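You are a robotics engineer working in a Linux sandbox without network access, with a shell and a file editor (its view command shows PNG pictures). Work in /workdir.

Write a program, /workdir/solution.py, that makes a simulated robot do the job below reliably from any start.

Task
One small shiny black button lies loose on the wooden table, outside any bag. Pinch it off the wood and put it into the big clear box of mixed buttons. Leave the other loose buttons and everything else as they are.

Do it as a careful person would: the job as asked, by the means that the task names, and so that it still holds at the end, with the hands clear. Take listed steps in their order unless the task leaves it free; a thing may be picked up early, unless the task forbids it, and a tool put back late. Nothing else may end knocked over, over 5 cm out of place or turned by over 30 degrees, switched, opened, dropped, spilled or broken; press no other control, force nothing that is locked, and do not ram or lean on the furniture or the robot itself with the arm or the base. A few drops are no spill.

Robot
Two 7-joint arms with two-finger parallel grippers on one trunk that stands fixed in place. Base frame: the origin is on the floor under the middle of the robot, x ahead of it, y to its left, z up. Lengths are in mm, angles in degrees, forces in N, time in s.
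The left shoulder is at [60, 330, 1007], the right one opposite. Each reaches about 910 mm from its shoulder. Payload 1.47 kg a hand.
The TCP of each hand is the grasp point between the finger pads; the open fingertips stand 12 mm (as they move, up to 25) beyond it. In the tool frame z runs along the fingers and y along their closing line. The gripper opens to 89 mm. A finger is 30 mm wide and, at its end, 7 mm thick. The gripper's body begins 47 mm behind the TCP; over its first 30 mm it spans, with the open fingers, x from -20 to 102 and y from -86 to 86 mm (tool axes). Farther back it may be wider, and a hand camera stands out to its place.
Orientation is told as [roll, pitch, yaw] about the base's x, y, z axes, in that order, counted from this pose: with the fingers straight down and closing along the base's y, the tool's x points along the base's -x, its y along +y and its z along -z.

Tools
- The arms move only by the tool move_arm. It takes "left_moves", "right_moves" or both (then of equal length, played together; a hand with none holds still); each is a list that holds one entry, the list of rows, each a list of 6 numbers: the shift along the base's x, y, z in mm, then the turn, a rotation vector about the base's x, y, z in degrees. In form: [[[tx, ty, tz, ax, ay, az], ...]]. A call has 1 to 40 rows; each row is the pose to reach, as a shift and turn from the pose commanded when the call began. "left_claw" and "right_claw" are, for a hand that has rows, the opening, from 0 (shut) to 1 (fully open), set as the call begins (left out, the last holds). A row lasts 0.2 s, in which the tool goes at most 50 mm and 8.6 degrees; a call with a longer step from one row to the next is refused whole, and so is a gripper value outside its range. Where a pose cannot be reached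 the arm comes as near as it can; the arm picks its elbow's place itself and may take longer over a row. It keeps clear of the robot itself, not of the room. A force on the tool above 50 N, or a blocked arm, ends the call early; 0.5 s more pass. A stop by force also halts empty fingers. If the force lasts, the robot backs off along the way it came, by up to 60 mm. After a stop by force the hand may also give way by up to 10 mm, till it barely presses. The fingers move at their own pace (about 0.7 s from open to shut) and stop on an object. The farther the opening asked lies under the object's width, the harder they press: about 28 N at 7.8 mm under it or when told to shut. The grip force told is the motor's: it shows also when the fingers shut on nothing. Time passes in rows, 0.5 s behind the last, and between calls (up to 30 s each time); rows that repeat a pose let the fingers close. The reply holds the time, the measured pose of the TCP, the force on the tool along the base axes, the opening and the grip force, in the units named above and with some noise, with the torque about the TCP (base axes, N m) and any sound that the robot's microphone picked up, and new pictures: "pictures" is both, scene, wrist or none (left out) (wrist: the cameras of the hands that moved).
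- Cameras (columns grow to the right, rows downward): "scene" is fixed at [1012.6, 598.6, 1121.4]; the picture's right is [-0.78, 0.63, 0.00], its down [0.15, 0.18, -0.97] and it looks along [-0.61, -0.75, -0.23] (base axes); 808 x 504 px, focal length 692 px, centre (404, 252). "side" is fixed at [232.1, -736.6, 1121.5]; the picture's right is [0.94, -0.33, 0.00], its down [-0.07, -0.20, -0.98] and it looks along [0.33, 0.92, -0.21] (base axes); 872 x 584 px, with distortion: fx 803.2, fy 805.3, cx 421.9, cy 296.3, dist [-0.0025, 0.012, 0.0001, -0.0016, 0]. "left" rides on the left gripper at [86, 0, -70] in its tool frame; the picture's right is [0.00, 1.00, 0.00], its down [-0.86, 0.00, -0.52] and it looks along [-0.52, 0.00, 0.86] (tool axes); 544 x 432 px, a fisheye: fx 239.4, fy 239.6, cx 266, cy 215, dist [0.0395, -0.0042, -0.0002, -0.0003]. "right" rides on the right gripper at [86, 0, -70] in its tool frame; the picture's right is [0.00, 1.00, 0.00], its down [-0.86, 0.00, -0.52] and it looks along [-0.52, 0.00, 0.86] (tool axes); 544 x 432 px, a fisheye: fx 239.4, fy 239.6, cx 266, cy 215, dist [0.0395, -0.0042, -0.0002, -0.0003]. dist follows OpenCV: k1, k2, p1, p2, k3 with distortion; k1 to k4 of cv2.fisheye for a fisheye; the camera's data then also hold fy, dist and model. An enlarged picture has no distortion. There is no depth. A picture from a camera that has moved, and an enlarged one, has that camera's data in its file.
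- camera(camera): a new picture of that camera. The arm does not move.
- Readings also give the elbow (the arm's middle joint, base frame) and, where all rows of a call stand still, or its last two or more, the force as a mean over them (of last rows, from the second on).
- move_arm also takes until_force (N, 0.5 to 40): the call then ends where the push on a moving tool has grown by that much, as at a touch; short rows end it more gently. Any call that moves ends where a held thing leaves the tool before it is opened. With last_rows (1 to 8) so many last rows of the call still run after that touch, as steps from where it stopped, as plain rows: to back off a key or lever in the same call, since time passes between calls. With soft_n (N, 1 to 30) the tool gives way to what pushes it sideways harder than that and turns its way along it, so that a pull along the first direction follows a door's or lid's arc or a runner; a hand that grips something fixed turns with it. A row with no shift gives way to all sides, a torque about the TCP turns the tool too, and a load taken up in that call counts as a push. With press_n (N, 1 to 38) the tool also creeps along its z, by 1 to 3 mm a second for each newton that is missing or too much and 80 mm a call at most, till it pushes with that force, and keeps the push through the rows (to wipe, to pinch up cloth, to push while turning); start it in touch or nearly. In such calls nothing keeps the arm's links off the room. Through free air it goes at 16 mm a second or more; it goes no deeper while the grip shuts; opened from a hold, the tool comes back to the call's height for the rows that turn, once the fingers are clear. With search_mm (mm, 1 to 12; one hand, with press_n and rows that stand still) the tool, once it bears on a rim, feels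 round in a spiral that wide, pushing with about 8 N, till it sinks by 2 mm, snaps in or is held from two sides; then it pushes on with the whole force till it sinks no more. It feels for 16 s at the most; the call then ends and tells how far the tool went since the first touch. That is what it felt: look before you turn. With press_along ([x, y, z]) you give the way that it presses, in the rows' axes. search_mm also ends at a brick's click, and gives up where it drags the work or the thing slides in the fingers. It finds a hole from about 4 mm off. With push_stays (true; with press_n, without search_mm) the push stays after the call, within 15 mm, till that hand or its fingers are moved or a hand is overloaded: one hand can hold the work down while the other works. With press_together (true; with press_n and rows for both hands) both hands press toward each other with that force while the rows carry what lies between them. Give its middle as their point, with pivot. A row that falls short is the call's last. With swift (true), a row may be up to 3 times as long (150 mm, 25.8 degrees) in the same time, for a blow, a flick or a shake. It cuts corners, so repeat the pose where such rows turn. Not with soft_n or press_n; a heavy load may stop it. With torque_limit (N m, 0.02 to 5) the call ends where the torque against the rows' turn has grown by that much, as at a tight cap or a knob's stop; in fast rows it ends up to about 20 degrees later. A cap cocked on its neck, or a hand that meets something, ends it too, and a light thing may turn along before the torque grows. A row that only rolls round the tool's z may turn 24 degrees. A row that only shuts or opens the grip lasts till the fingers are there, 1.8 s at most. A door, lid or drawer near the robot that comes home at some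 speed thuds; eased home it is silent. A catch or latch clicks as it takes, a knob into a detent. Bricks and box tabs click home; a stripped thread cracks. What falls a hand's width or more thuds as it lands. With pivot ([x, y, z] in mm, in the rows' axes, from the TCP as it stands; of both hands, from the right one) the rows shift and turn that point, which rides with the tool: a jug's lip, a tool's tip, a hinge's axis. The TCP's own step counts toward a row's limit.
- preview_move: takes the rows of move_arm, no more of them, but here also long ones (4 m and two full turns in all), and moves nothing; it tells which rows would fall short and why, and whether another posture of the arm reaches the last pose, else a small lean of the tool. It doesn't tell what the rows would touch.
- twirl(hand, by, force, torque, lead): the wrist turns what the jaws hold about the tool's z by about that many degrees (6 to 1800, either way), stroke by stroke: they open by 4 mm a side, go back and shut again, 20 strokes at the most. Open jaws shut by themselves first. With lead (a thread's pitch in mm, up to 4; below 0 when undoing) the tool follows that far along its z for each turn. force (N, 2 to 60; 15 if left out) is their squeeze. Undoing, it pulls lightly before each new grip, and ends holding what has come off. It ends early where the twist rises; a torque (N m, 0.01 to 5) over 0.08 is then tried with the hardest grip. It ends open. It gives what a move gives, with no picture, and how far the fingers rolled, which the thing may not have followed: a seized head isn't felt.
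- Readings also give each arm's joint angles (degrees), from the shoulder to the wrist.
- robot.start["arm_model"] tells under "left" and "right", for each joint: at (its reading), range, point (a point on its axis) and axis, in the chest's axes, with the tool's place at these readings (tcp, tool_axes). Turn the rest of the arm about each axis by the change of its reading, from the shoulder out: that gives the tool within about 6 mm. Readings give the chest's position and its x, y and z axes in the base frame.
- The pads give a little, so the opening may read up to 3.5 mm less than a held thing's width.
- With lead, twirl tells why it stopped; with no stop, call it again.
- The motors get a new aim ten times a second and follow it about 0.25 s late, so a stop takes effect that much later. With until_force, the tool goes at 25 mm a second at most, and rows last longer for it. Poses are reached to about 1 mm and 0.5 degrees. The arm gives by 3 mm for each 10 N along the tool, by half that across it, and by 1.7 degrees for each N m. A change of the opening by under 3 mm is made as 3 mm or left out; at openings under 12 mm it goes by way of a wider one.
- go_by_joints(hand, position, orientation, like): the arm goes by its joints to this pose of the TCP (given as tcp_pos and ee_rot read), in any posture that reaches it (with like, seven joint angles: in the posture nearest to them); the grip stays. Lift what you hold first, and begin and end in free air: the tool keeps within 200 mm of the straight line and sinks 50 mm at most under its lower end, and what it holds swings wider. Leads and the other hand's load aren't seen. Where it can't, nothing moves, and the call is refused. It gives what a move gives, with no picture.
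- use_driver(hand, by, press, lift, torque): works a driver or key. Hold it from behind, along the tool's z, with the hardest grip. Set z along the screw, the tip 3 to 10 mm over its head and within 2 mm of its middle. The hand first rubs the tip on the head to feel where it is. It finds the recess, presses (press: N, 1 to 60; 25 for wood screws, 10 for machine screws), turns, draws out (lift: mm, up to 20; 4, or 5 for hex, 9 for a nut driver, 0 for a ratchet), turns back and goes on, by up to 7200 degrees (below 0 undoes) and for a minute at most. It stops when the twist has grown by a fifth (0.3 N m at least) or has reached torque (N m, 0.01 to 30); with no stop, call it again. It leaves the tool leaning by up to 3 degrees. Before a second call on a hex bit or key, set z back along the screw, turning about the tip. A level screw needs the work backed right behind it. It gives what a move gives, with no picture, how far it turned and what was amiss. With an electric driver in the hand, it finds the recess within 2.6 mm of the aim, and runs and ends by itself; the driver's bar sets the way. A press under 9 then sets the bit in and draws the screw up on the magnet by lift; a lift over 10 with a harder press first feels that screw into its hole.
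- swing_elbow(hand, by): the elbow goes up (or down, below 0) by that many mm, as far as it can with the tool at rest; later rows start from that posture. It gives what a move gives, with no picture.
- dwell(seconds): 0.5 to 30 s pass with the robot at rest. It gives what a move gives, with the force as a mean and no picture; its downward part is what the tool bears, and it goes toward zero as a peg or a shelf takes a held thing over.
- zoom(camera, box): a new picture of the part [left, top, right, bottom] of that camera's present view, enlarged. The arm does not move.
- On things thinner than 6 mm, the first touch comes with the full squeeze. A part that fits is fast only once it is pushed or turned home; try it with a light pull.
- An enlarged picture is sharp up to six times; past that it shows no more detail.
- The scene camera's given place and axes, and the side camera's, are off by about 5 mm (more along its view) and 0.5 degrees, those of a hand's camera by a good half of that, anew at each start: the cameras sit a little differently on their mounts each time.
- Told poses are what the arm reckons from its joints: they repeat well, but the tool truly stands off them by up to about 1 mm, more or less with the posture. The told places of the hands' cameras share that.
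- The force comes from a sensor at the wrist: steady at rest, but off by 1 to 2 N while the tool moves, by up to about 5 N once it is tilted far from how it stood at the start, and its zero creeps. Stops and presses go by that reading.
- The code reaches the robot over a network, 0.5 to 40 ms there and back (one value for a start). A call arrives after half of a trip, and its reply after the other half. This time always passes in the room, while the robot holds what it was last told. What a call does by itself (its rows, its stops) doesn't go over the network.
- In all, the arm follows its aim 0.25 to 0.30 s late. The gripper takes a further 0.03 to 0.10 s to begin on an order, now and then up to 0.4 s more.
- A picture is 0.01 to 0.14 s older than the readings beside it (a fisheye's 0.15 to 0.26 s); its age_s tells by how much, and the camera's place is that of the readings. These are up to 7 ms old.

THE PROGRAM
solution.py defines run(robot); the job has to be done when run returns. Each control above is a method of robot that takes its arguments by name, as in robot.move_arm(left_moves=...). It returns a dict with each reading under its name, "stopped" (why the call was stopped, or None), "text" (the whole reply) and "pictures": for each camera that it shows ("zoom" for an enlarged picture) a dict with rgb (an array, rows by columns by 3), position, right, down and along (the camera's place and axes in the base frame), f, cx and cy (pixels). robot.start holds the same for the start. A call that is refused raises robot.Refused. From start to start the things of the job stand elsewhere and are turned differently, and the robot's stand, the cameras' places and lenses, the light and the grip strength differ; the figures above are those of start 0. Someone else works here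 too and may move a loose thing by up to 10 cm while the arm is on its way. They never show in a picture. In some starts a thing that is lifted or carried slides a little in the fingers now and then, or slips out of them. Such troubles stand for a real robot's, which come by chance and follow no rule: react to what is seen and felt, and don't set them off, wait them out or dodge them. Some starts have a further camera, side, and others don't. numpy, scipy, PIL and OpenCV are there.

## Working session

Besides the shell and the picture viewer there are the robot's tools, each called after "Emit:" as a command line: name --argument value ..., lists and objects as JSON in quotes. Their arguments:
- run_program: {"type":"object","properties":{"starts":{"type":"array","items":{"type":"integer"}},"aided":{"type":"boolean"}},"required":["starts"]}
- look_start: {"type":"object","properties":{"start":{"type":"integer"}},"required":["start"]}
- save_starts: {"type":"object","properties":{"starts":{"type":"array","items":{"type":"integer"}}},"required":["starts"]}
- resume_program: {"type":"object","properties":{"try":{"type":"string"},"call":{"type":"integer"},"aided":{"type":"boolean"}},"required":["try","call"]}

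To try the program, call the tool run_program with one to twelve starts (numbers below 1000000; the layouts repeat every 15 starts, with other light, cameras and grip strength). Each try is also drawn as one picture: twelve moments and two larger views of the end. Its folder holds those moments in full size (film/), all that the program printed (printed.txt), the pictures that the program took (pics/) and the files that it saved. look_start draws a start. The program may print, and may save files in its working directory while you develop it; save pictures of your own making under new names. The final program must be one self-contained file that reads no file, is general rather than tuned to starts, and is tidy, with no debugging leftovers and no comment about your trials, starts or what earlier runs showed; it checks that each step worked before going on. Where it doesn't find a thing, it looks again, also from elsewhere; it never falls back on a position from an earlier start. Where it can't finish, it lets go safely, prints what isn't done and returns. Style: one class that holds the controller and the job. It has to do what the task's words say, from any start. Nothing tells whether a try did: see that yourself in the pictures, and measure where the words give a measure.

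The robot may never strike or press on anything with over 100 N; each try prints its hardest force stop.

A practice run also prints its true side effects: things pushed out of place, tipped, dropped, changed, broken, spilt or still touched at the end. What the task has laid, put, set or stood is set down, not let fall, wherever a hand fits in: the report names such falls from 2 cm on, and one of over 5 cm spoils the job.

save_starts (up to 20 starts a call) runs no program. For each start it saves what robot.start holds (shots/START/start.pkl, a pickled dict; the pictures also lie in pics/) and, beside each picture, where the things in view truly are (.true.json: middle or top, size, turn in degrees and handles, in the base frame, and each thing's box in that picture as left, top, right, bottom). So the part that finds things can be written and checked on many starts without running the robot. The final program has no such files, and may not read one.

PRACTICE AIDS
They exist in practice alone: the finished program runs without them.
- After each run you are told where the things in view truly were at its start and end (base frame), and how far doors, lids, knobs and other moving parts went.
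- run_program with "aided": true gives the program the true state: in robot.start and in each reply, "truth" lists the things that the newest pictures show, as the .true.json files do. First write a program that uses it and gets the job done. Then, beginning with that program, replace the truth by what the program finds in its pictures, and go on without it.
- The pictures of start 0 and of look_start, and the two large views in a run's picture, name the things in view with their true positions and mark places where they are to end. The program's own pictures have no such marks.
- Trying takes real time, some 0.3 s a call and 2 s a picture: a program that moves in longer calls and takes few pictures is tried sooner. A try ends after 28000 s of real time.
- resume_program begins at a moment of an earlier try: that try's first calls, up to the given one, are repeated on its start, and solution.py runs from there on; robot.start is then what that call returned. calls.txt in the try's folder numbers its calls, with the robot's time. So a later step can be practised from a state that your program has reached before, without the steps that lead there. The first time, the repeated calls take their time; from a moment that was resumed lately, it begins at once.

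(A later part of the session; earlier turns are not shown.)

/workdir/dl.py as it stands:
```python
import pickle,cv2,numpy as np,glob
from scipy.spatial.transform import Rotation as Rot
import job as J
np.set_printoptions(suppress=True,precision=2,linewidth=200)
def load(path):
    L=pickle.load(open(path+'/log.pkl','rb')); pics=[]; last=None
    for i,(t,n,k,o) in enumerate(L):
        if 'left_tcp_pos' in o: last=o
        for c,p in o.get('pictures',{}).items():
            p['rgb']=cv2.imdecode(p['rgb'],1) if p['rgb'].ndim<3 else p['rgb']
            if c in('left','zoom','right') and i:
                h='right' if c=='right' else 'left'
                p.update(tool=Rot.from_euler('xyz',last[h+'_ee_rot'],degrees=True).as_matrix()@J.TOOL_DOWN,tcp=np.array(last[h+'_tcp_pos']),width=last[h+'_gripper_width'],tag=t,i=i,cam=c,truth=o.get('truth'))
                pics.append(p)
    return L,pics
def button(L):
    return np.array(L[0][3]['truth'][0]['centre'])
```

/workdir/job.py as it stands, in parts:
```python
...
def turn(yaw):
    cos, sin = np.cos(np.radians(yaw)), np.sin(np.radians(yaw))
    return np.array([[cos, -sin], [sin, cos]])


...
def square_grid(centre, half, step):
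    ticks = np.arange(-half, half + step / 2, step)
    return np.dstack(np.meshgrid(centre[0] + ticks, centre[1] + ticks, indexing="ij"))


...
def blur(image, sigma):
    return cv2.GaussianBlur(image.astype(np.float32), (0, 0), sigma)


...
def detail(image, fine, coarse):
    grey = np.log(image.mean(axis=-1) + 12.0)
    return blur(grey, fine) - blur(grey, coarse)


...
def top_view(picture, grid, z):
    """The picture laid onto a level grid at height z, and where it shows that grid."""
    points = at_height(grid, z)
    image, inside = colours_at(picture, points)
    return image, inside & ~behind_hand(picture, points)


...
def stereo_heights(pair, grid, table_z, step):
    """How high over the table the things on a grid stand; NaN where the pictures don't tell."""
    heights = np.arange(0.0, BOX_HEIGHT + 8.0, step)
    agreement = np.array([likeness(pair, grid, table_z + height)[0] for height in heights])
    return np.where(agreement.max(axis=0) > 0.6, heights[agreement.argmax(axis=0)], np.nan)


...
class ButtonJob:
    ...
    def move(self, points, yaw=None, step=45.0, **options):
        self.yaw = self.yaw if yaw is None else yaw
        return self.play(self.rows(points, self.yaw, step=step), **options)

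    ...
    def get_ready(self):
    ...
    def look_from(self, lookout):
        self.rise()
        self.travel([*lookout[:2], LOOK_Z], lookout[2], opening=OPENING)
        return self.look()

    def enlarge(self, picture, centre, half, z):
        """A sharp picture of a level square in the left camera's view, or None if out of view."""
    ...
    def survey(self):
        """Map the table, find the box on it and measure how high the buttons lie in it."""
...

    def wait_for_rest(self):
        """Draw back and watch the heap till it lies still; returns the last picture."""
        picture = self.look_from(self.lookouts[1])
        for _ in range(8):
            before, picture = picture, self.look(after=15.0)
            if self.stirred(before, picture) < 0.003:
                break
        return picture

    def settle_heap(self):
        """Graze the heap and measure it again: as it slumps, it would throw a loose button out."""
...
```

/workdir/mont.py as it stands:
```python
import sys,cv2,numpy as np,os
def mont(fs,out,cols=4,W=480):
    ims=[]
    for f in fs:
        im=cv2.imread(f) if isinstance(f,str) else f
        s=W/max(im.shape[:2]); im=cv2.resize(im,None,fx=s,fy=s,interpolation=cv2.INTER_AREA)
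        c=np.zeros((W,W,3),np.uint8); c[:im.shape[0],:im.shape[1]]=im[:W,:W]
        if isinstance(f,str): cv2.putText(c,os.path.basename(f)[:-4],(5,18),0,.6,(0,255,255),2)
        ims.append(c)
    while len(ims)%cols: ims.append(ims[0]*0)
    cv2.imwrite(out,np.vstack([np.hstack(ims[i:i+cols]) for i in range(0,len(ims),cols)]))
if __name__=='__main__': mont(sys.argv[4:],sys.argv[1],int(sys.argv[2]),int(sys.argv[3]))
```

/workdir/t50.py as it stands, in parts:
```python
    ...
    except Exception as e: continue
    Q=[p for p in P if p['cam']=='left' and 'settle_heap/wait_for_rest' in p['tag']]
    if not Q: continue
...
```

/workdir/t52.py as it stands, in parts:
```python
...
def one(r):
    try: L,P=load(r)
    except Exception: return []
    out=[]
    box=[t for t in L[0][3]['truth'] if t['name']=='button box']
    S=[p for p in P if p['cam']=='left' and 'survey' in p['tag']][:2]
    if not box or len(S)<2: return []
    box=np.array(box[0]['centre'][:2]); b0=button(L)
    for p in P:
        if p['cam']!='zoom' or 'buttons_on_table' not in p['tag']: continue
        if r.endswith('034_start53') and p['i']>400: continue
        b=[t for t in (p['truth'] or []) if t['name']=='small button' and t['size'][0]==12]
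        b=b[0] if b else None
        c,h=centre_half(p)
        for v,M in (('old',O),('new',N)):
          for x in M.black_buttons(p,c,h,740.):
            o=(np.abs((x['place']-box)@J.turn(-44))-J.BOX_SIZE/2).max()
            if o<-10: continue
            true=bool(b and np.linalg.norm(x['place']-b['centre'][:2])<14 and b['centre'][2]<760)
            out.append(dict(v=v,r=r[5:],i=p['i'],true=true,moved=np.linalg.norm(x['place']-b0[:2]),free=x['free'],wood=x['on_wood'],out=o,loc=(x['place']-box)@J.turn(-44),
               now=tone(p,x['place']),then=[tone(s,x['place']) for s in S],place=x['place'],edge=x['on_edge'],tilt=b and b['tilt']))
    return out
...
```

View /workdir/runs/040_start101/film.png

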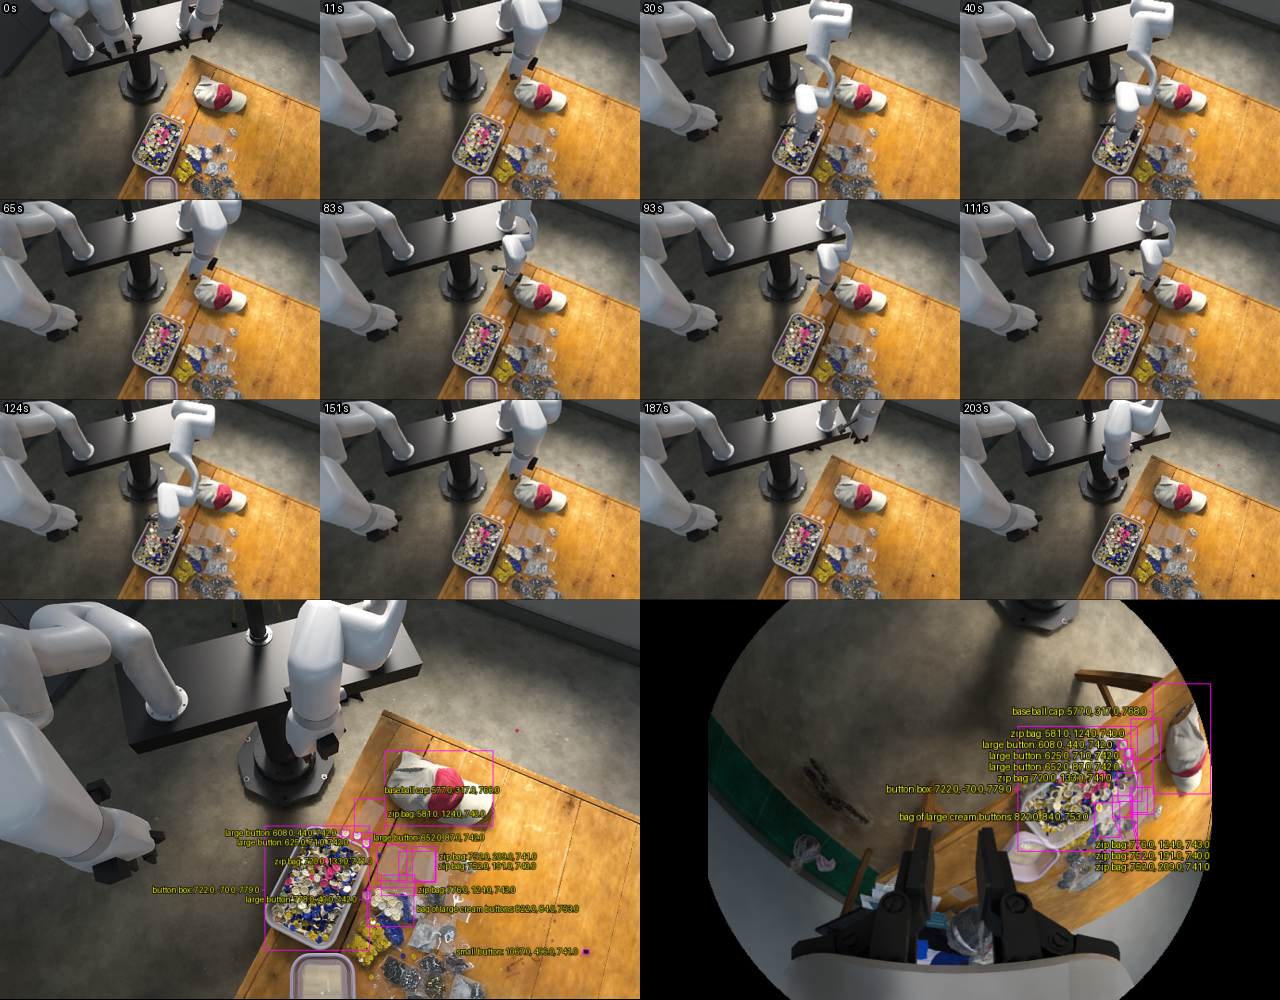

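```bash
cd /workdir; cat t40.py; python3 t40.py $(ls -d runs/028* runs/034* runs/039* | xargs -n1 basename) 2>&1 | cut -c1-230 | head -70
```

```text
import pickle,sys
for r in sys.argv[1:]:
    L=pickle.load(open(f'runs/{r}/log.pkl','rb')); on=False; s=[]
    for i,(t,n,k,o) in enumerate(L):
        on|='set_down' in t or 'let_go' in t
        if on and n in('move_arm','dwell') and len(s)<9:
            b=[x for x in o.get('truth') or [] if x['name']=='small button' and x['size'][0]==12]
            if b: s.append(f"{o['time_s']}:{tuple(int(v) for v in b[0]['centre'])}/{b[0]['tilt']}")
    print(r,' '.join(s))
028_start40 89.8:(727, 25, 809)/7 91.6:(721, 35, 803)/96 93.9:(723, 36, 802)/85 94.7:(723, 37, 802)/83 96.8:(723, 38, 801)/76 97.8:(723, 38, 801)/72 113.4:(717, 46, 787)/38 128.9:(718, 47, 787)/52 144.5:(720, 47, 785)/53
028_start41 94.7:(729, -60, 815)/16 96.5:(721, -51, 793)/107 98.8:(721, -51, 793)/105 99.5:(722, -51, 793)/110 101.8:(723, -52, 791)/117 102.8:(724, -52, 791)/115 118.4:(725, -53, 788)/108
028_start42 96.4:(711, -64, 812)/13 98.1:(720, -76, 801)/40 100.5:(720, -77, 796)/55 101.2:(720, -77, 796)/50 103.4:(720, -77, 795)/40 104.4:(720, -77, 795)/39 119.9:(720, -77, 795)/28 135.4:(720, -77, 795)/33
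028_start43 99.0:(703, -83, 801)/89 101.3:(703, -83, 801)/98 102.0:(702, -82, 801)/104 104.2:(702, -82, 801)/112 105.2:(701, -82, 800)/115 120.7:(700, -80, 798)/119 136.2:(701, -80, 798)/116 137.2:(701, -80, 798)/116 139.7:(701, -
028_start44 103.3:(578, 58, 741)/0 106.5:(578, 58, 741)/0 107.2:(578, 58, 741)/0 108.3:(578, 58, 741)/0 110.1:(578, 58, 741)/0 111.1:(578, 58, 741)/0 112.2:(578, 58, 741)/0 117.8:(578, 58, 741)/0 120.1:(578, 58, 741)/0
028_start45 107.0:(653, -58, 814)/1 108.8:(653, -56, 795)/51 111.1:(653, -56, 795)/51 111.9:(653, -56, 795)/50 114.7:(653, -56, 794)/33 115.7:(653, -56, 794)/32 131.3:(648, -59, 798)/142 146.9:(646, -27, 793)/143 162.5:(665, -20, 
028_start46 103.7:(661, -59, 805)/3 105.4:(678, -56, 801)/111 107.7:(677, -56, 801)/120 108.5:(677, -55, 801)/124 111.2:(677, -54, 800)/136 112.2:(677, -53, 800)/136 127.8:(677, -53, 800)/137
028_start47 103.8:(724, -66, 814)/19 105.5:(729, -68, 797)/141 107.8:(728, -68, 797)/151 108.7:(728, -69, 796)/155 110.9:(736, -27, 958)/137 111.9:(691, -70, 1178)/134 127.4:(207, -407, 1)/0 128.9:(207, -407, 1)/0 129.9:(207, -407
028_start48 104.0:(647, 5, 804)/0 105.7:(653, 4, 797)/83 108.1:(653, 4, 797)/77 109.0:(653, 4, 797)/73 111.5:(654, 5, 797)/66 112.5:(654, 5, 797)/63 128.0:(654, 6, 796)/27 143.5:(654, 6, 796)/27
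028_start49 109.7:(701, -23, 813)/6 111.4:(699, 0, 788)/112 114.6:(699, -1, 787)/133 115.3:(699, -1, 787)/136 118.0:(699, -1, 786)/144 119.1:(699, -1, 786)/146 134.6:(698, -1, 785)/152
028_start50 96.3:(693, 37, 807)/0 98.0:(696, 39, 796)/47 100.5:(696, 40, 795)/46 101.3:(696, 40, 796)/46 103.8:(696, 39, 796)/45 104.8:(696, 40, 796)/44 120.3:(697, 34, 796)/120 135.8:(697, 34, 796)/122
028_start51 104.2:(650, 17, 773)/84 106.7:(649, 16, 773)/74 107.6:(649, 16, 773)/70 109.5:(648, 16, 772)/58 110.5:(648, 16, 772)/54 126.0:(650, 16, 774)/88 141.6:(650, 16, 773)/88 142.6:(650, 16, 773)/88 144.3:(650, 16, 773)/88
034_start52 109.8:(731, -60, 810)/17 111.6:(742, -47, 799)/155 114.0:(743, -47, 798)/161 114.7:(743, -47, 798)/163 117.7:(743, -47, 798)/165 118.7:(743, -47, 798)/164 134.2:(744, -48, 798)/165 149.7:(745, -49, 798)/166
034_start53 106.9:(486, 180, 741)/0 109.3:(486, 180, 741)/0 111.0:(486, 180, 741)/0 112.0:(486, 180, 741)/0 113.0:(486, 180, 741)/0 114.1:(486, 180, 741)/0 115.4:(486, 180, 741)/0 121.5:(486, 180, 741)/0 122.5:(486, 180, 741)/0
034_start54 105.7:(281, -322, 1)/0 107.6:(281, -322, 1)/0 109.6:(281, -322, 1)/0 110.6:(281, -322, 1)/0 126.1:(281, -322, 1)/0 127.1:(281, -322, 1)/0 129.0:(281, -322, 1)/0 130.0:(281, -322, 1)/0 131.9:(281, -322, 1)/0
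034_start55 81.4:(697, 39, 809)/0 83.2:(702, 41, 791)/76 85.5:(701, 41, 791)/70 86.2:(702, 42, 791)/94 88.8:(702, 43, 790)/93 89.8:(702, 43, 790)/93 105.3:(705, 43, 785)/122 120.8:(706, 44, 783)/140 136.3:(706, 44, 783)/139
034_start56 95.5:(467, 176, 741)/0 98.6:(467, 176, 741)/0 99.7:(467, 176, 741)/0 100.7:(467, 176, 741)/0 102.7:(467, 176, 741)/0 103.7:(467, 176, 741)/0 106.3:(467, 176, 741)/0 107.3:(467, 176, 741)/0 109.3:(467, 176, 741)/0
034_start57 99.5:(731, -68, 800)/167 101.8:(731, -67, 800)/171 102.6:(731, -67, 800)/172 104.9:(694, -25, 780)/161 105.9:(695, -25, 780)/159 121.4:(695, -26, 778)/142 122.4:(695, -26, 778)/142 124.3:(695, -26, 778)/142 125.3:(695,
034_start58 103.4:(661, -71, 807)/4 105.2:(652, -56, 799)/143 107.5:(653, -56, 798)/153 108.3:(653, -57, 798)/155 110.3:(645, -24, 796)/130 111.3:(642, -20, 783)/68 126.9:(641, -19, 780)/61
034_start59 87.8:(693, -29, 807)/5 89.5:(704, -31, 790)/31 91.8:(705, -29, 791)/39 92.7:(702, -36, 796)/106 94.8:(703, -32, 789)/102 95.8:(703, -32, 789)/99 111.3:(707, -31, 788)/73 126.9:(707, -31, 787)/75
034_start60 100.3:(661, -50, 807)/1 102.1:(661, -45, 792)/67 104.5:(661, -45, 792)/65 105.3:(661, -45, 792)/64 108.0:(661, -45, 792)/67 109.1:(661, -44, 791)/74 124.7:(661, -44, 791)/81
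034_start61 94.4:(413, 171, 741)/0 96.8:(413, 171, 741)/0 97.8:(413, 171, 741)/0 98.8:(413, 171, 741)/0 100.1:(413, 171, 741)/0 101.2:(413, 171, 741)/0 103.2:(413, 171, 741)/0 109.3:(413, 171, 741)/0 110.4:(413, 171, 741)/0
034_start62 96.5:(689, -29, 805)/5 98.3:(683, -26, 792)/39 100.6:(685, -28, 782)/45 101.4:(685, -28, 782)/45 104.2:(684, -29, 782)/44 105.2:(684, -29, 782)/44 120.7:(648, -13, 768)/81 136.3:(649, -13, 767)/88
034_start63 93.5:(659, 6, 806)/2 95.3:(648, -4, 798)/32 97.7:(648, -3, 797)/39 98.6:(646, 1, 795)/37 100.6:(646, 2, 794)/40 101.6:(646, 2, 794)/40 117.2:(625, 22, 789)/77 132.8:(626, 22, 789)/77
039_start35 112.4:(722, 156, 746)/90 114.3:(722, 156, 746)/90 115.3:(722, 156, 746)/90 117.0:(722, 156, 746)/90 118.0:(722, 156, 746)/90 120.4:(722, 156, 746)/90 121.4:(722, 156, 746)/90 124.7:(722, 156, 746)/90 125.7:(722, 156, 7
039_start53 92.8:(702, 46, 787)/29 95.2:(703, 46, 787)/23 95.9:(703, 46, 787)/23 98.6:(703, 46, 787)/24 99.6:(703, 46, 787)/24 115.2:(703, 46, 787)/24 116.3:(703, 46, 787)/23 117.9:(692, 179, 741)/0 118.9:(692, 179, 741)/0
039_start54 108.0:(694, -98, 799)/43 110.4:(694, -98, 799)/42 111.1:(694, -98, 799)/41 113.3:(694, -98, 799)/45 114.3:(694, -98, 799)/46 129.8:(695, -98, 798)/41 145.4:(696, -100, 791)/61 160.9:(696, -100, 790)/55 161.9:(696, -100
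039_start64 107.7:(706, -24, 812)/9 109.4:(706, -21, 796)/15 111.8:(706, -21, 796)/18 112.5:(706, -21, 796)/18 115.2:(706, -21, 796)/21 116.2:(706, -21, 796)/20 131.8:(672, 15, 794)/107 147.3:(672, 15, 794)/105
039_start65 115.1:(711, 3, 810)/5 116.8:(712, 3, 803)/14 119.2:(713, 3, 803)/15 120.0:(713, 3, 803)/14 122.8:(713, 3, 803)/15 123.8:(714, 3, 803)/16 139.3:(714, 3, 803)/15 154.8:(714, 3, 803)/15
039_start66 86.6:(658, 6, 806)/0 88.4:(651, 9, 782)/84 90.7:(651, 9, 782)/77 91.4:(652, 9, 782)/74 93.1:(652, 9, 782)/69 94.1:(652, 10, 782)/70 109.6:(652, 9, 782)/70
039_start67 97.8:(685, -31, 810)/2 99.5:(680, -36, 799)/55 101.9:(683, -34, 794)/42 102.6:(683, -34, 794)/42 105.4:(683, -34, 793)/40 106.4:(683, -34, 793)/39 122.0:(684, -33, 793)/44
039_start68 88.4:(677, 3, 812)/0 90.2:(675, 4, 791)/19 92.5:(675, 5, 791)/17 93.3:(675, 5, 791)/17 95.8:(675, 5, 791)/21 96.8:(675, 5, 791)/23 112.4:(675, 5, 791)/20
```

```bash
cd /workdir; ls runs/040_start109/pics | grep -v json | tr '\n' ' ' | cut -c1-1500; echo; ls runs/040_start101/pics | grep -v json | tr '\n' ' ' | cut -c1-900; ls runs/040_start101/film
```

```text
000_left.png 000_right.png 000_scene.png 000_side.png 006_left.png 010_left.png 013_right.png 017_left.png 022_left.png 027_left.png 031_left.png 036_left.png 041_left.png 046_left.png 049_left.png 052_left.png 056_left.png 058_left.png 059_zoom.png 062_left.png 063_zoom.png 069_left.png 070_zoom.png 074_left.png 075_zoom.png 080_right.png 088_left.png 089_zoom.png 092_left.png 093_zoom.png 098_left.png 099_zoom.png 105_left.png 106_zoom.png 107_zoom.png 108_zoom.png 109_zoom.png 110_zoom.png 113_left.png 114_zoom.png 118_left.png 119_zoom.png 124_left.png 125_zoom.png 129_left.png 130_zoom.png 135_right.png 138_right.png 147_left.png 150_left.png 153_left.png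 156_left.png 157_zoom.png 158_zoom.png 159_zoom.png 160_zoom.png 161_zoom.png 162_zoom.png 163_zoom.png 164_zoom.png 167_left.png 168_zoom.png 169_zoom.png 170_zoom.png 171_zoom.png 172_zoom.png 173_zoom.png 174_zoom.png 175_zoom.png 178_left.png 179_zoom.png 180_zoom.png 181_zoom.png 182_zoom.png 183_zoom.png 184_zoom.png 185_zoom.png 186_zoom.png 190_left.png 191_zoom.png 192_zoom.png 193_zoom.png 194_zoom.png 195_zoom.png 196_zoom.png 197_zoom.png 200_left.png 201_zoom.png 209_left.png 210_zoom.png 211_zoom.png 212_zoom.png 213_zoom.png 214_zoom.png 215_zoom.png 218_left.png 219_zoom.png 220_zoom.png 221_zoom.png 222_zoom.png 223_zoom.png 224_zoom.png 225_zoom.png 226_zoom.png 230_left.png 231_zoom.png 232_zoom.png 233_zoom.png 234_zoom.png 235_zoom.png 236_zoom.png 237_zoom.png 238_zoom.png 241_left.png 242_zoom.png

000_left.png 000_right.png 000_scene.png 000_side.png 006_left.png 010_left.png 013_right.png 016_left.png 021_left.png 026_left.png 031_left.png 036_left.png 041_left.png 044_left.png 047_left.png 050_left.png 054_left.png 056_left.png 057_zoom.png 060_left.png 061_zoom.png 067_left.png 068_zoom.png 072_left.png 073_zoom.png 078_right.png 086_left.png 087_zoom.png 088_zoom.png 091_left.png 092_zoom.png 098_left.png 099_zoom.png 103_left.png 104_zoom.png 109_right.png 113_right.png 121_left.png 124_left.png 127_left.png 130_left.png 131_zoom.png 132_zoom.png 133_zoom.png 134_zoom.png 135_zoom.png 136_zoom.png 137_zoom.png 138_zoom.png 141_left.png 142_zoom.png 143_zoom.png 144_zoom.png 145_zoom.png 146_zoom.png 147_zoom.png 148_zoom.png 151_left.png 152_zoom.png 153_zoom.png 154_zoom.png 155_zoom.png 157_zoom.png 158_zoom.png 159_zoom.png 160_zoom.png 163_left.png 164_zoom.png 165_zoom.p
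00_0s.png
01_11s.png
02_30s.png
03_40s.png
04_65s.png
05_83s.png
06_93s.png
07_111s.png
08_124s.png
09_151s.png
10_187s.png
11_203s.png
```

```bash
cd /workdir; cat > t56.py <<'E'
from dl import *; from mont import mont
import sys
ims=[]
def det(p,g,z): return J.detail(J.top_view(p,g,z)[0],1.5,8.0)
for r in sum([sorted(glob.glob('runs/'+a+'*')) for a in sys.argv[1:]],[]):
    L,P=load(r)
    c=np.array([t for t in L[0][3]['truth'] if t['name']=='button box'][0]['centre'][:2])
    A=[p for p in P if p['cam']=='left' and p['tag'].startswith('settle_heap/look_from')]
    B=[p for p in P if p['cam']=='left' and 'wait_for_rest' in p['tag'] and 'settle' not in p['tag']]
    W=[p for p in P if p['cam']=='left' and 'settle_heap/wait_for_rest' in p['tag']]
    if not A or not B: continue
    g=J.square_grid((0,0),130,1.0)[:,40:-40]@J.turn(-44).T+c
    D=[det(p,g,802.) for p in [A[-1]]+B]; DW=[det(p,g,802.) for p in W]
    ch=[np.abs(a-b) for a,b in zip(D,D[1:])]
    tr=[np.array(x['centre']) for t,n,k,o in L[B[0]['i']-5:] if n in('move_arm','dwell') for x in o.get('truth') or [] if x['name']=='small button' and x['size'][0]==12 and np.linalg.norm(np.array(x['centre'][:2])-c)<150]
    mv=np.linalg.norm(tr[-1]-tr[0]) if tr else -1
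    print(r[5:],'graze',[round(100*float((np.abs(a-b)[60:200,20:160]>.12).mean()),1) for a,b in zip(DW,DW[1:])],'place',[round(100*float((x[60:200,20:160]>.12).mean()),1) for x in ch],'moved',round(mv))
    im=np.hstack([np.clip(x*800,0,255).astype(np.uint8) for x in (ch+[ch[0]*0]*2)[:2]]); im=cv2.cvtColor(im,cv2.COLOR_GRAY2BGR)
    cv2.putText(im,r[5:].replace('start','')+f' {mv:.0f}',(2,15),0,.6,(0,255,255),2); ims.append(im)
mont(ims[:30],'v/m.png',6,260)
E
python3 t56.py 028 034 039
```

```text
028_start40 graze [0.0] place [10.0, 5.9, 1.8, 0.9, 0.1] moved 22
028_start41 graze [0.0] place [12.2, 0.2] moved 7
028_start42 graze [0.0] place [7.5, 0.6, 0.0] moved 6
028_start43 graze [0.0] place [8.2, 0.3, 0.0] moved 5
028_start44 graze [0.0] place [6.5, 0.4, 0.0] moved 15
028_start45 graze [0.0] place [5.3, 2.0, 6.9, 8.4, 5.9, 0.0] moved 61
028_start46 graze [0.0] place [6.8, 0.0] moved 3
028_start47 graze [0.0] place [12.2, 0.0] moved 383
028_start48 graze [0.0] place [4.6, 0.6, 0.0] moved 2
028_start49 graze [0.0] place [2.0, 0.0] moved 3
028_start50 graze [0.0] place [8.8, 6.1, 0.1] moved 5
028_start51 graze [0.0] place [4.2, 2.9, 0.0] moved 1
034_start52 graze [0.0] place [11.5, 0.3, 0.3] moved 4
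034_start54 graze [0.1] place [3.9, 0.1] moved -1
034_start55 graze [0.0] place [9.4, 0.4, 0.5, 0.0] moved 9
034_start56 graze [0.0] place [10.2, 0.0] moved 2
034_start57 graze [0.0] place [20.6, 0.1] moved 60
034_start58 graze [0.0] place [14.8, 0.0] moved 43
034_start59 graze [0.2] place [15.6, 0.4, 0.1] moved 4
034_start60 graze [0.0] place [5.8, 0.0] moved 1
034_start61 graze [0.0] place [11.3, 0.0] moved 0
034_start62 graze [0.0] place [14.0, 6.3, 0.0] moved 44
034_start63 graze [0.1] place [7.9, 2.1, 0.0] moved 35
039_start53 graze [0.0] place [7.3, 0.0] moved 1
039_start54 graze [0.0] place [5.8, 0.3, 2.4, 0.2] moved 9
039_start64 graze [0.0] place [8.3, 9.6, 0.0] moved 50
039_start65 graze [0.4, 0.0] place [9.0, 0.3, 0.1] moved 2
039_start66 graze [0.0] place [8.0, 0.1] moved 1
039_start67 graze [0.0] place [6.2, 0.0] moved 8
039_start68 graze [0.0] place [8.8, 0.0] moved 1
```

View /workdir/v/m.png

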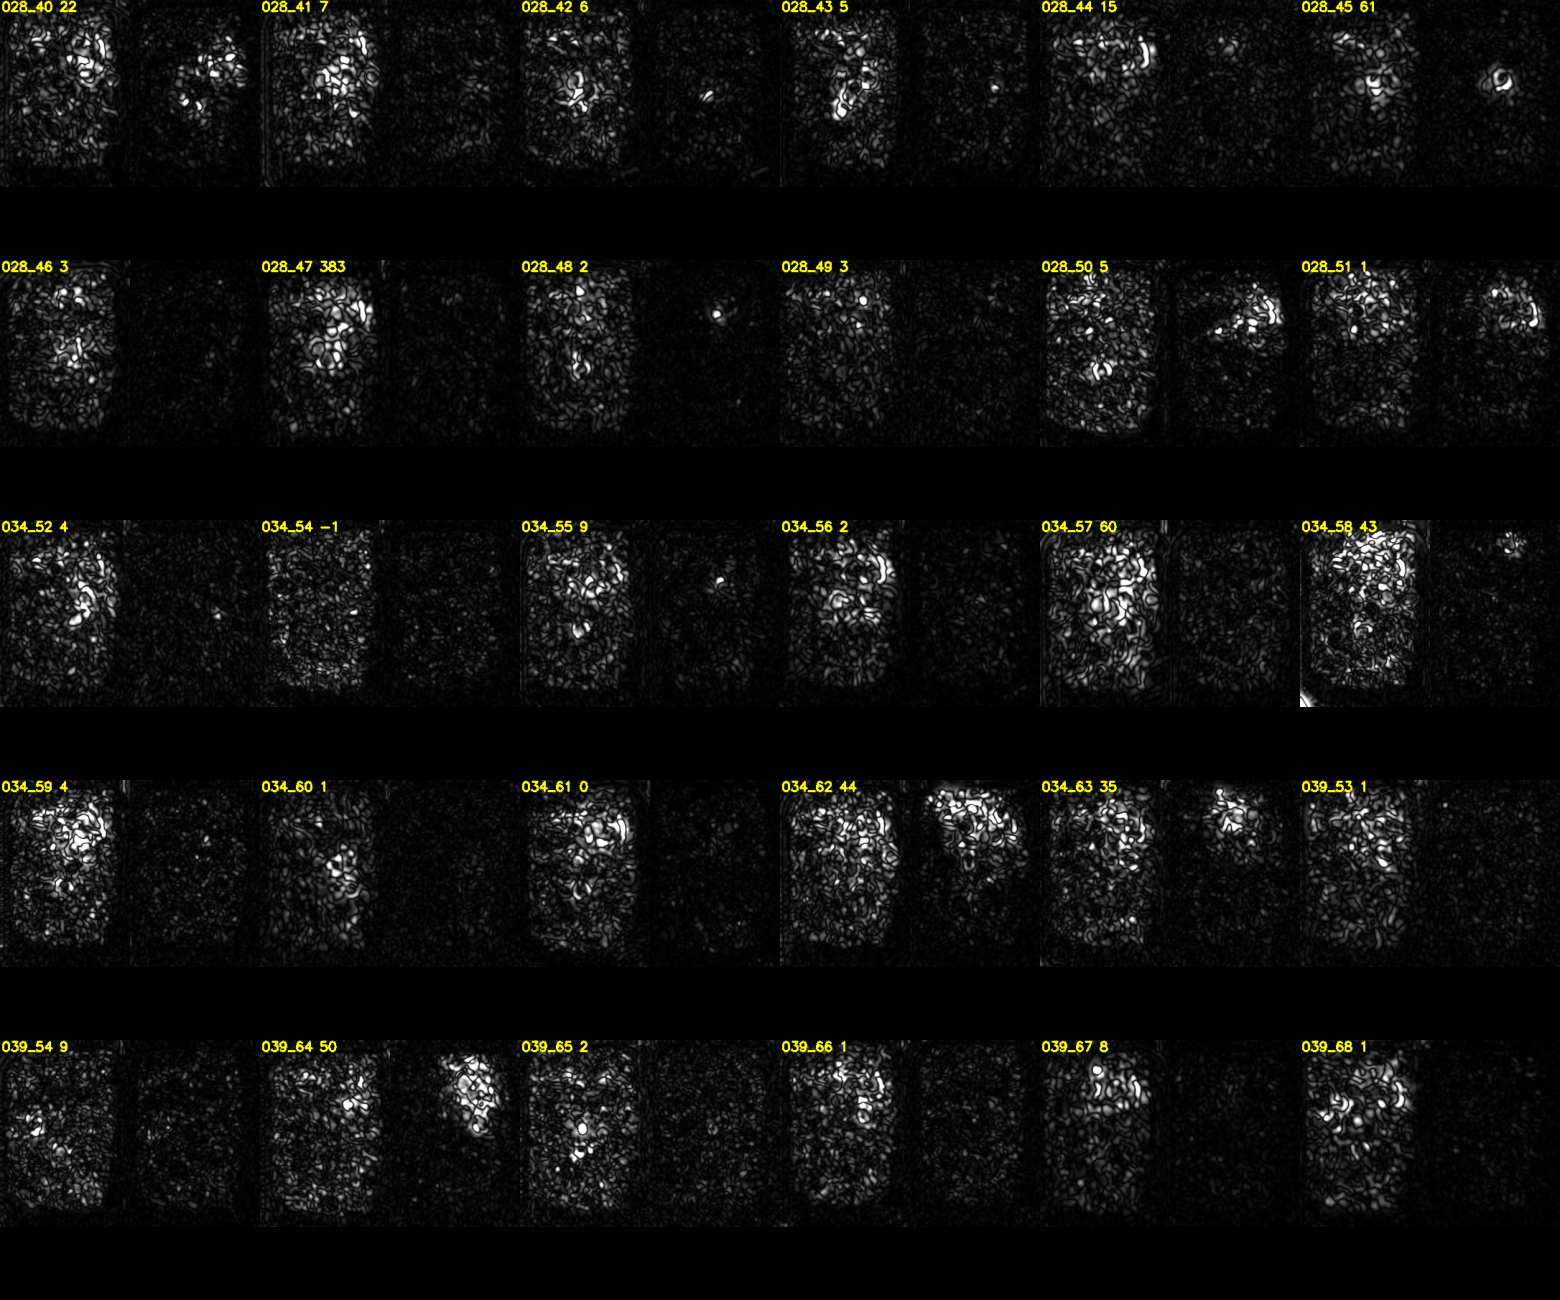

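```bash
cd /workdir; cat > t57.py <<'E'
from dl import *; from mont import mont
import warnings; warnings.simplefilter('ignore')
H=[[],[]]; C=[];V=[]
for r in sorted(glob.glob('runs/034*')+glob.glob('runs/039*')):
    L,P=load(r)
    c=np.array([t for t in L[0][3]['truth'] if t['name']=='button box'][0]['centre'][:2])
    S=[p for p in P if p['cam']=='left' and p['tag'].startswith('survey')][:2]
    A=[p for p in P if p['cam']=='left' and p['tag'].startswith('settle_heap/look_from')]
    B=[p for p in P if p['cam']=='left' and 'wait_for_rest' in p['tag'] and 'settle' not in p['tag']]
    g=J.square_grid((0,0),135,1.2)[:,30:-30]@J.turn(-44).T+c
    for k,pr in enumerate((S,A)): H[k].append(J.stereo_heights(pr,g,741.,1.5))
    if B: C.append(np.abs(J.detail(J.top_view(A[-1],g,800.)[0],1.5,8)-J.detail(J.top_view(B[-1],g,800.)[0],1.5,8)))
    if len(V)<2: V.append(np.clip(J.top_view(A[0],g,800.)[0]*1.2,0,255).astype(np.uint8)[...,::-1].copy())
cm=lambda h,a,b: cv2.applyColorMap(np.clip((np.nan_to_num(h,nan=a)-a)/(b-a)*255,0,255).astype(np.uint8),cv2.COLORMAP_TURBO)
m=[np.nanmedian(h,axis=0) for h in H]
mont([cm(m[0],30,80),cm(m[1],30,80),cm(J.blur(np.mean(C,axis=0),2),0,.15),V[0]],'v/m.png',4,450)
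for k in (0,1): print(np.array([[np.nanmedian(m[k][i:i+17,j:j+17]) for j in range(25,140,17)] for i in range(19,200,17)]).round())
E
python3 t57.py
```

```text
[[46. 46. 55. 56. 50. 50. 51.]
 [56. 52. 50. 54. 54. 53. 51.]
 [54. 58. 58. 58. 50. 56. 51.]
 [63. 64. 62. 59. 62. 56. 58.]
 [58. 63. 63. 61. 60. 51. 56.]
 [56. 64. 63. 66. 64. 62. 57.]
 [51. 61. 62. 64. 64. 62. 59.]
 [60. 62. 63. 63. 60. 60. 61.]
 [58. 62. 65. 64. 57. 52. 52.]
 [45. 51. 56. 58. 52. 41. 45.]
 [46. 45. 46. 50. 44. 46. 39.]]
[[47. 48. 52. 52. 49. 45. 48.]
 [50. 44. 48. 52. 52. 44. 42.]
 [46. 51. 52. 57. 50. 52. 45.]
 [51. 57. 54. 56. 56. 52. 51.]
 [48. 54. 56. 57. 54. 51. 57.]
 [51. 57. 58. 58. 57. 56. 56.]
 [50. 57. 56. 56. 54. 53. 54.]
 [56. 58. 55. 54. 56. 54. 51.]
 [48. 56. 55. 56. 52. 46. 45.]
 [40. 46. 50. 49. 48. 40. 39.]
 [41. 42. 44. 45. 43. 40. 36.]]
```

View /workdir/v/m.png

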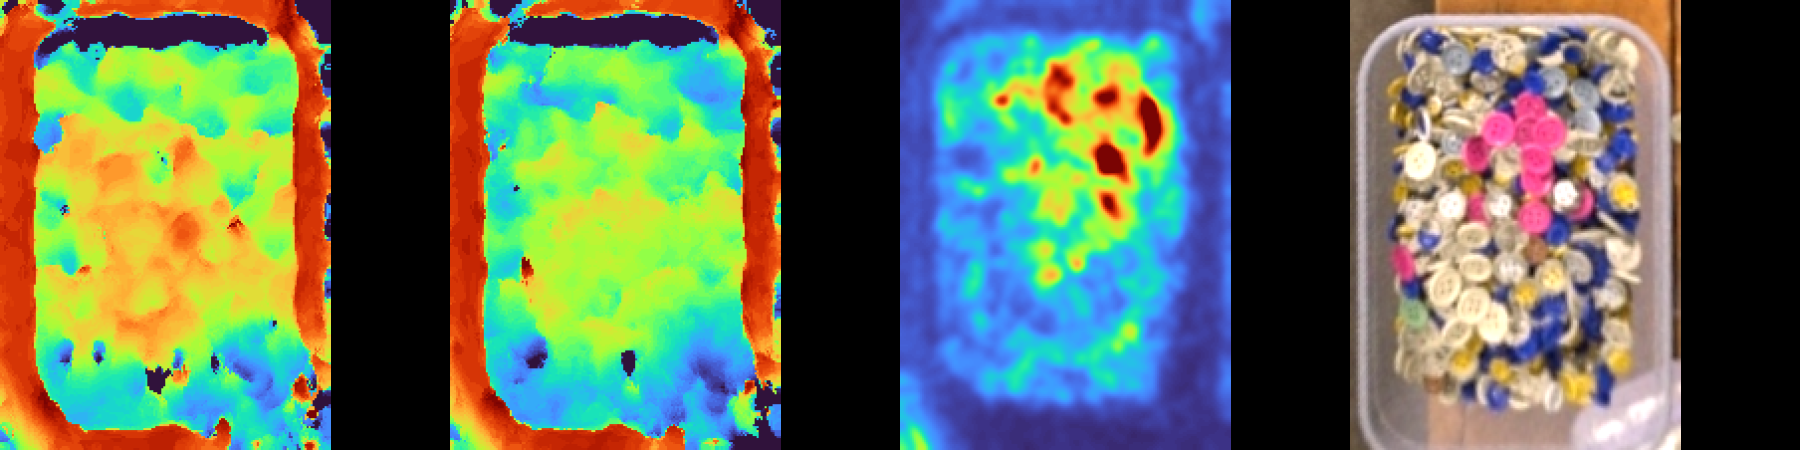

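```bash
cd /workdir; cat > exp11.py <<'E'

import pickle
def run(robot):
    j = ButtonJob(robot); j.get_ready(); j.survey(); out = []
    def pair():
        P = []
        for l in j.lookouts:
            p = j.look_from(l); P.append(j.enlarge(p, j.box[0], 75.0, j.seen_z + 58))
        out.append((P, j.box, j.seen_z, j.heap_top))
    pair(); j.settle_heap(); pair()
    pickle.dump(out, open("pairs.pkl", "wb"))
    j.move([300.0, 620.0, 1150.0], 150.0)
E
cat job.py exp11.py > solution.py
```

```text
(no output)
```

Emit:
run_program --starts '[70,71,73,75]' --aided true

```text
start 70: the program ran to its end; ended at 118 s after 85 calls; force stops 0; side effects: none; picture: runs/041_start70/film.png
truly, at the start (base frame, mm): small button middle [428.0, 274.0, 741.0], turned 79.0 degrees; button box middle [722.0, 0.0, 779.0], turned -44.0 degrees
truly, at the end (base frame, mm): small button middle [428.0, 274.0, 741.0], turned 79.0 degrees; button box middle [722.0, 0.0, 779.0], turned -44.0 degrees

start 71: the program ran to its end; ended at 92 s after 65 calls; force stops 0; side effects: none; picture: runs/041_start71/film.png
truly, at the start (base frame, mm): small button middle [455.0, 189.0, 741.0], turned 50.0 degrees; button box middle [722.0, -71.0, 779.0], turned -44.0 degrees; baseball cap middle [578.0, 316.0, 768.0]; zip bag middle [581.0, 124.0, 740.0]; large button middle [625.0, 71.0, 742.0], turned 12.0 degrees; large button middle [608.0, 43.0, 742.0], turned 52.0 degrees; large button middle [652.0, 87.0, 742.0], turned -28.0 degrees; small button middle [692.0, 108.0, 741.0], turned 79.0 degrees; zip bag middle [720.0, 133.0, 741.0]; zip bag middle [752.0, 209.0, 741.0]
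truly, at the end (base frame, mm): small button middle [455.0, 189.0, 741.0], turned 50.0 degrees; button box middle [722.0, -71.0, 779.0], turned -44.0 degrees

start 73: the program ran to its end; ended at 88 s after 61 calls; force stops 0; side effects: none; picture: runs/041_start73/film.png
truly, at the start (base frame, mm): small button middle [401.0, 169.0, 741.0], turned -130.0 degrees; button box middle [687.0, -106.0, 779.0], turned -44.0 degrees; baseball cap middle [542.0, 281.0, 768.0]; zip bag middle [546.0, 89.0, 740.0]; large button middle [573.0, 8.0, 742.0], turned 52.0 degrees; large button middle [590.0, 36.0, 742.0], turned 12.0 degrees; large button middle [616.0, 51.0, 742.0], turned -28.0 degrees
truly, at the end (base frame, mm): small button middle [401.0, 169.0, 741.0], turned -130.0 degrees; button box middle [687.0, -106.0, 779.0], turned -44.0 degrees

start 75: the program ran to its end; ended at 76 s after 53 calls; force stops 0; side effects: none; picture: runs/041_start75/film.png
truly, at the start (base frame, mm): small button middle [443.0, 163.0, 741.0], turned 13.0 degrees; button box middle [652.0, -71.0, 779.0], turned -44.0 degrees; baseball cap middle [507.0, 316.0, 768.0]; zip bag middle [511.0, 124.0, 740.0]; large button middle [554.0, 71.0, 742.0], turned 12.0 degrees; large button middle [581.0, 87.0, 742.0], turned -28.0 degrees; large button middle [538.0, 43.0, 742.0], turned 52.0 degrees; small button middle [621.0, 108.0, 741.0], turned 79.0 degrees; zip bag middle [649.0, 133.0, 741.0]; zip bag middle [681.0, 209.0, 741.0]; zip bag middle [681.0, 191.0, 740.0]; zip bag middle [713.0, 235.0, 742.0]; bag of a few white buttons middle [732.0, 285.0, 743.0], turned -45.0 degrees; zip bag middle [705.0, 124.0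, 743.0]
truly, at the end (base frame, mm): small button middle [443.0, 163.0, 741.0], turned 13.0 degrees; button box middle [652.0, -71.0, 779.0], turned -44.0 degrees
```

```bash
cd /workdir; cat > t58.py <<'E'
import pickle,glob,cv2,numpy as np,job as J
from mont import mont
ims=[]
for r in sorted(glob.glob('runs/041*')):
    for k,(P,box,sz,top) in enumerate(pickle.load(open(r+'/pairs.pkl','rb'))):
        if k==0 and ims: continue
        g=J.square_grid((0,0),80,.4)[:,50:-50]@J.turn(box[1]).T+box[0]
        im=np.clip(J.top_view(P[0],g,sz+58)[0],0,255).astype(np.uint8)[...,::-1].copy()
        hs=np.arange(35,80,1.); V=[[J.top_view(p,g,sz+h)[0] for p in P] for h in hs]
        A=[]
        for a,b in V:
            a,b=J.detail(a,1,6),J.detail(b,1,6)
            A.append(J.blur(a*b,6)/np.sqrt((J.blur(a*a,6)+1e-4)*(J.blur(b*b,6)+1e-4)))
        A=np.array(A); h=hs[A.argmax(0)]
        c=cv2.applyColorMap(np.clip((h-40)/35*255,0,255).astype(np.uint8),cv2.COLORMAP_TURBO); c[A.max(0)<.6]//=3
        ims+=[im,c]; print(r,k,P[0]['rgb'].shape,top,sz)
cv2.imwrite('v/m.png',np.vstack([np.hstack(ims[0::2]),np.hstack(ims[1::2])]))
E
python3 t58.py
```

```text
runs/041_start70 0 (544, 544, 3) 68.0 747.0
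runs/041_start70 1 (544, 544, 3) 60.0 747.0
runs/041_start71 1 (544, 544, 3) 65.0 741.0
runs/041_start73 1 (544, 544, 3) 70.0 738.0
runs/041_start75 1 (544, 544, 3) 62.0 741.0
```

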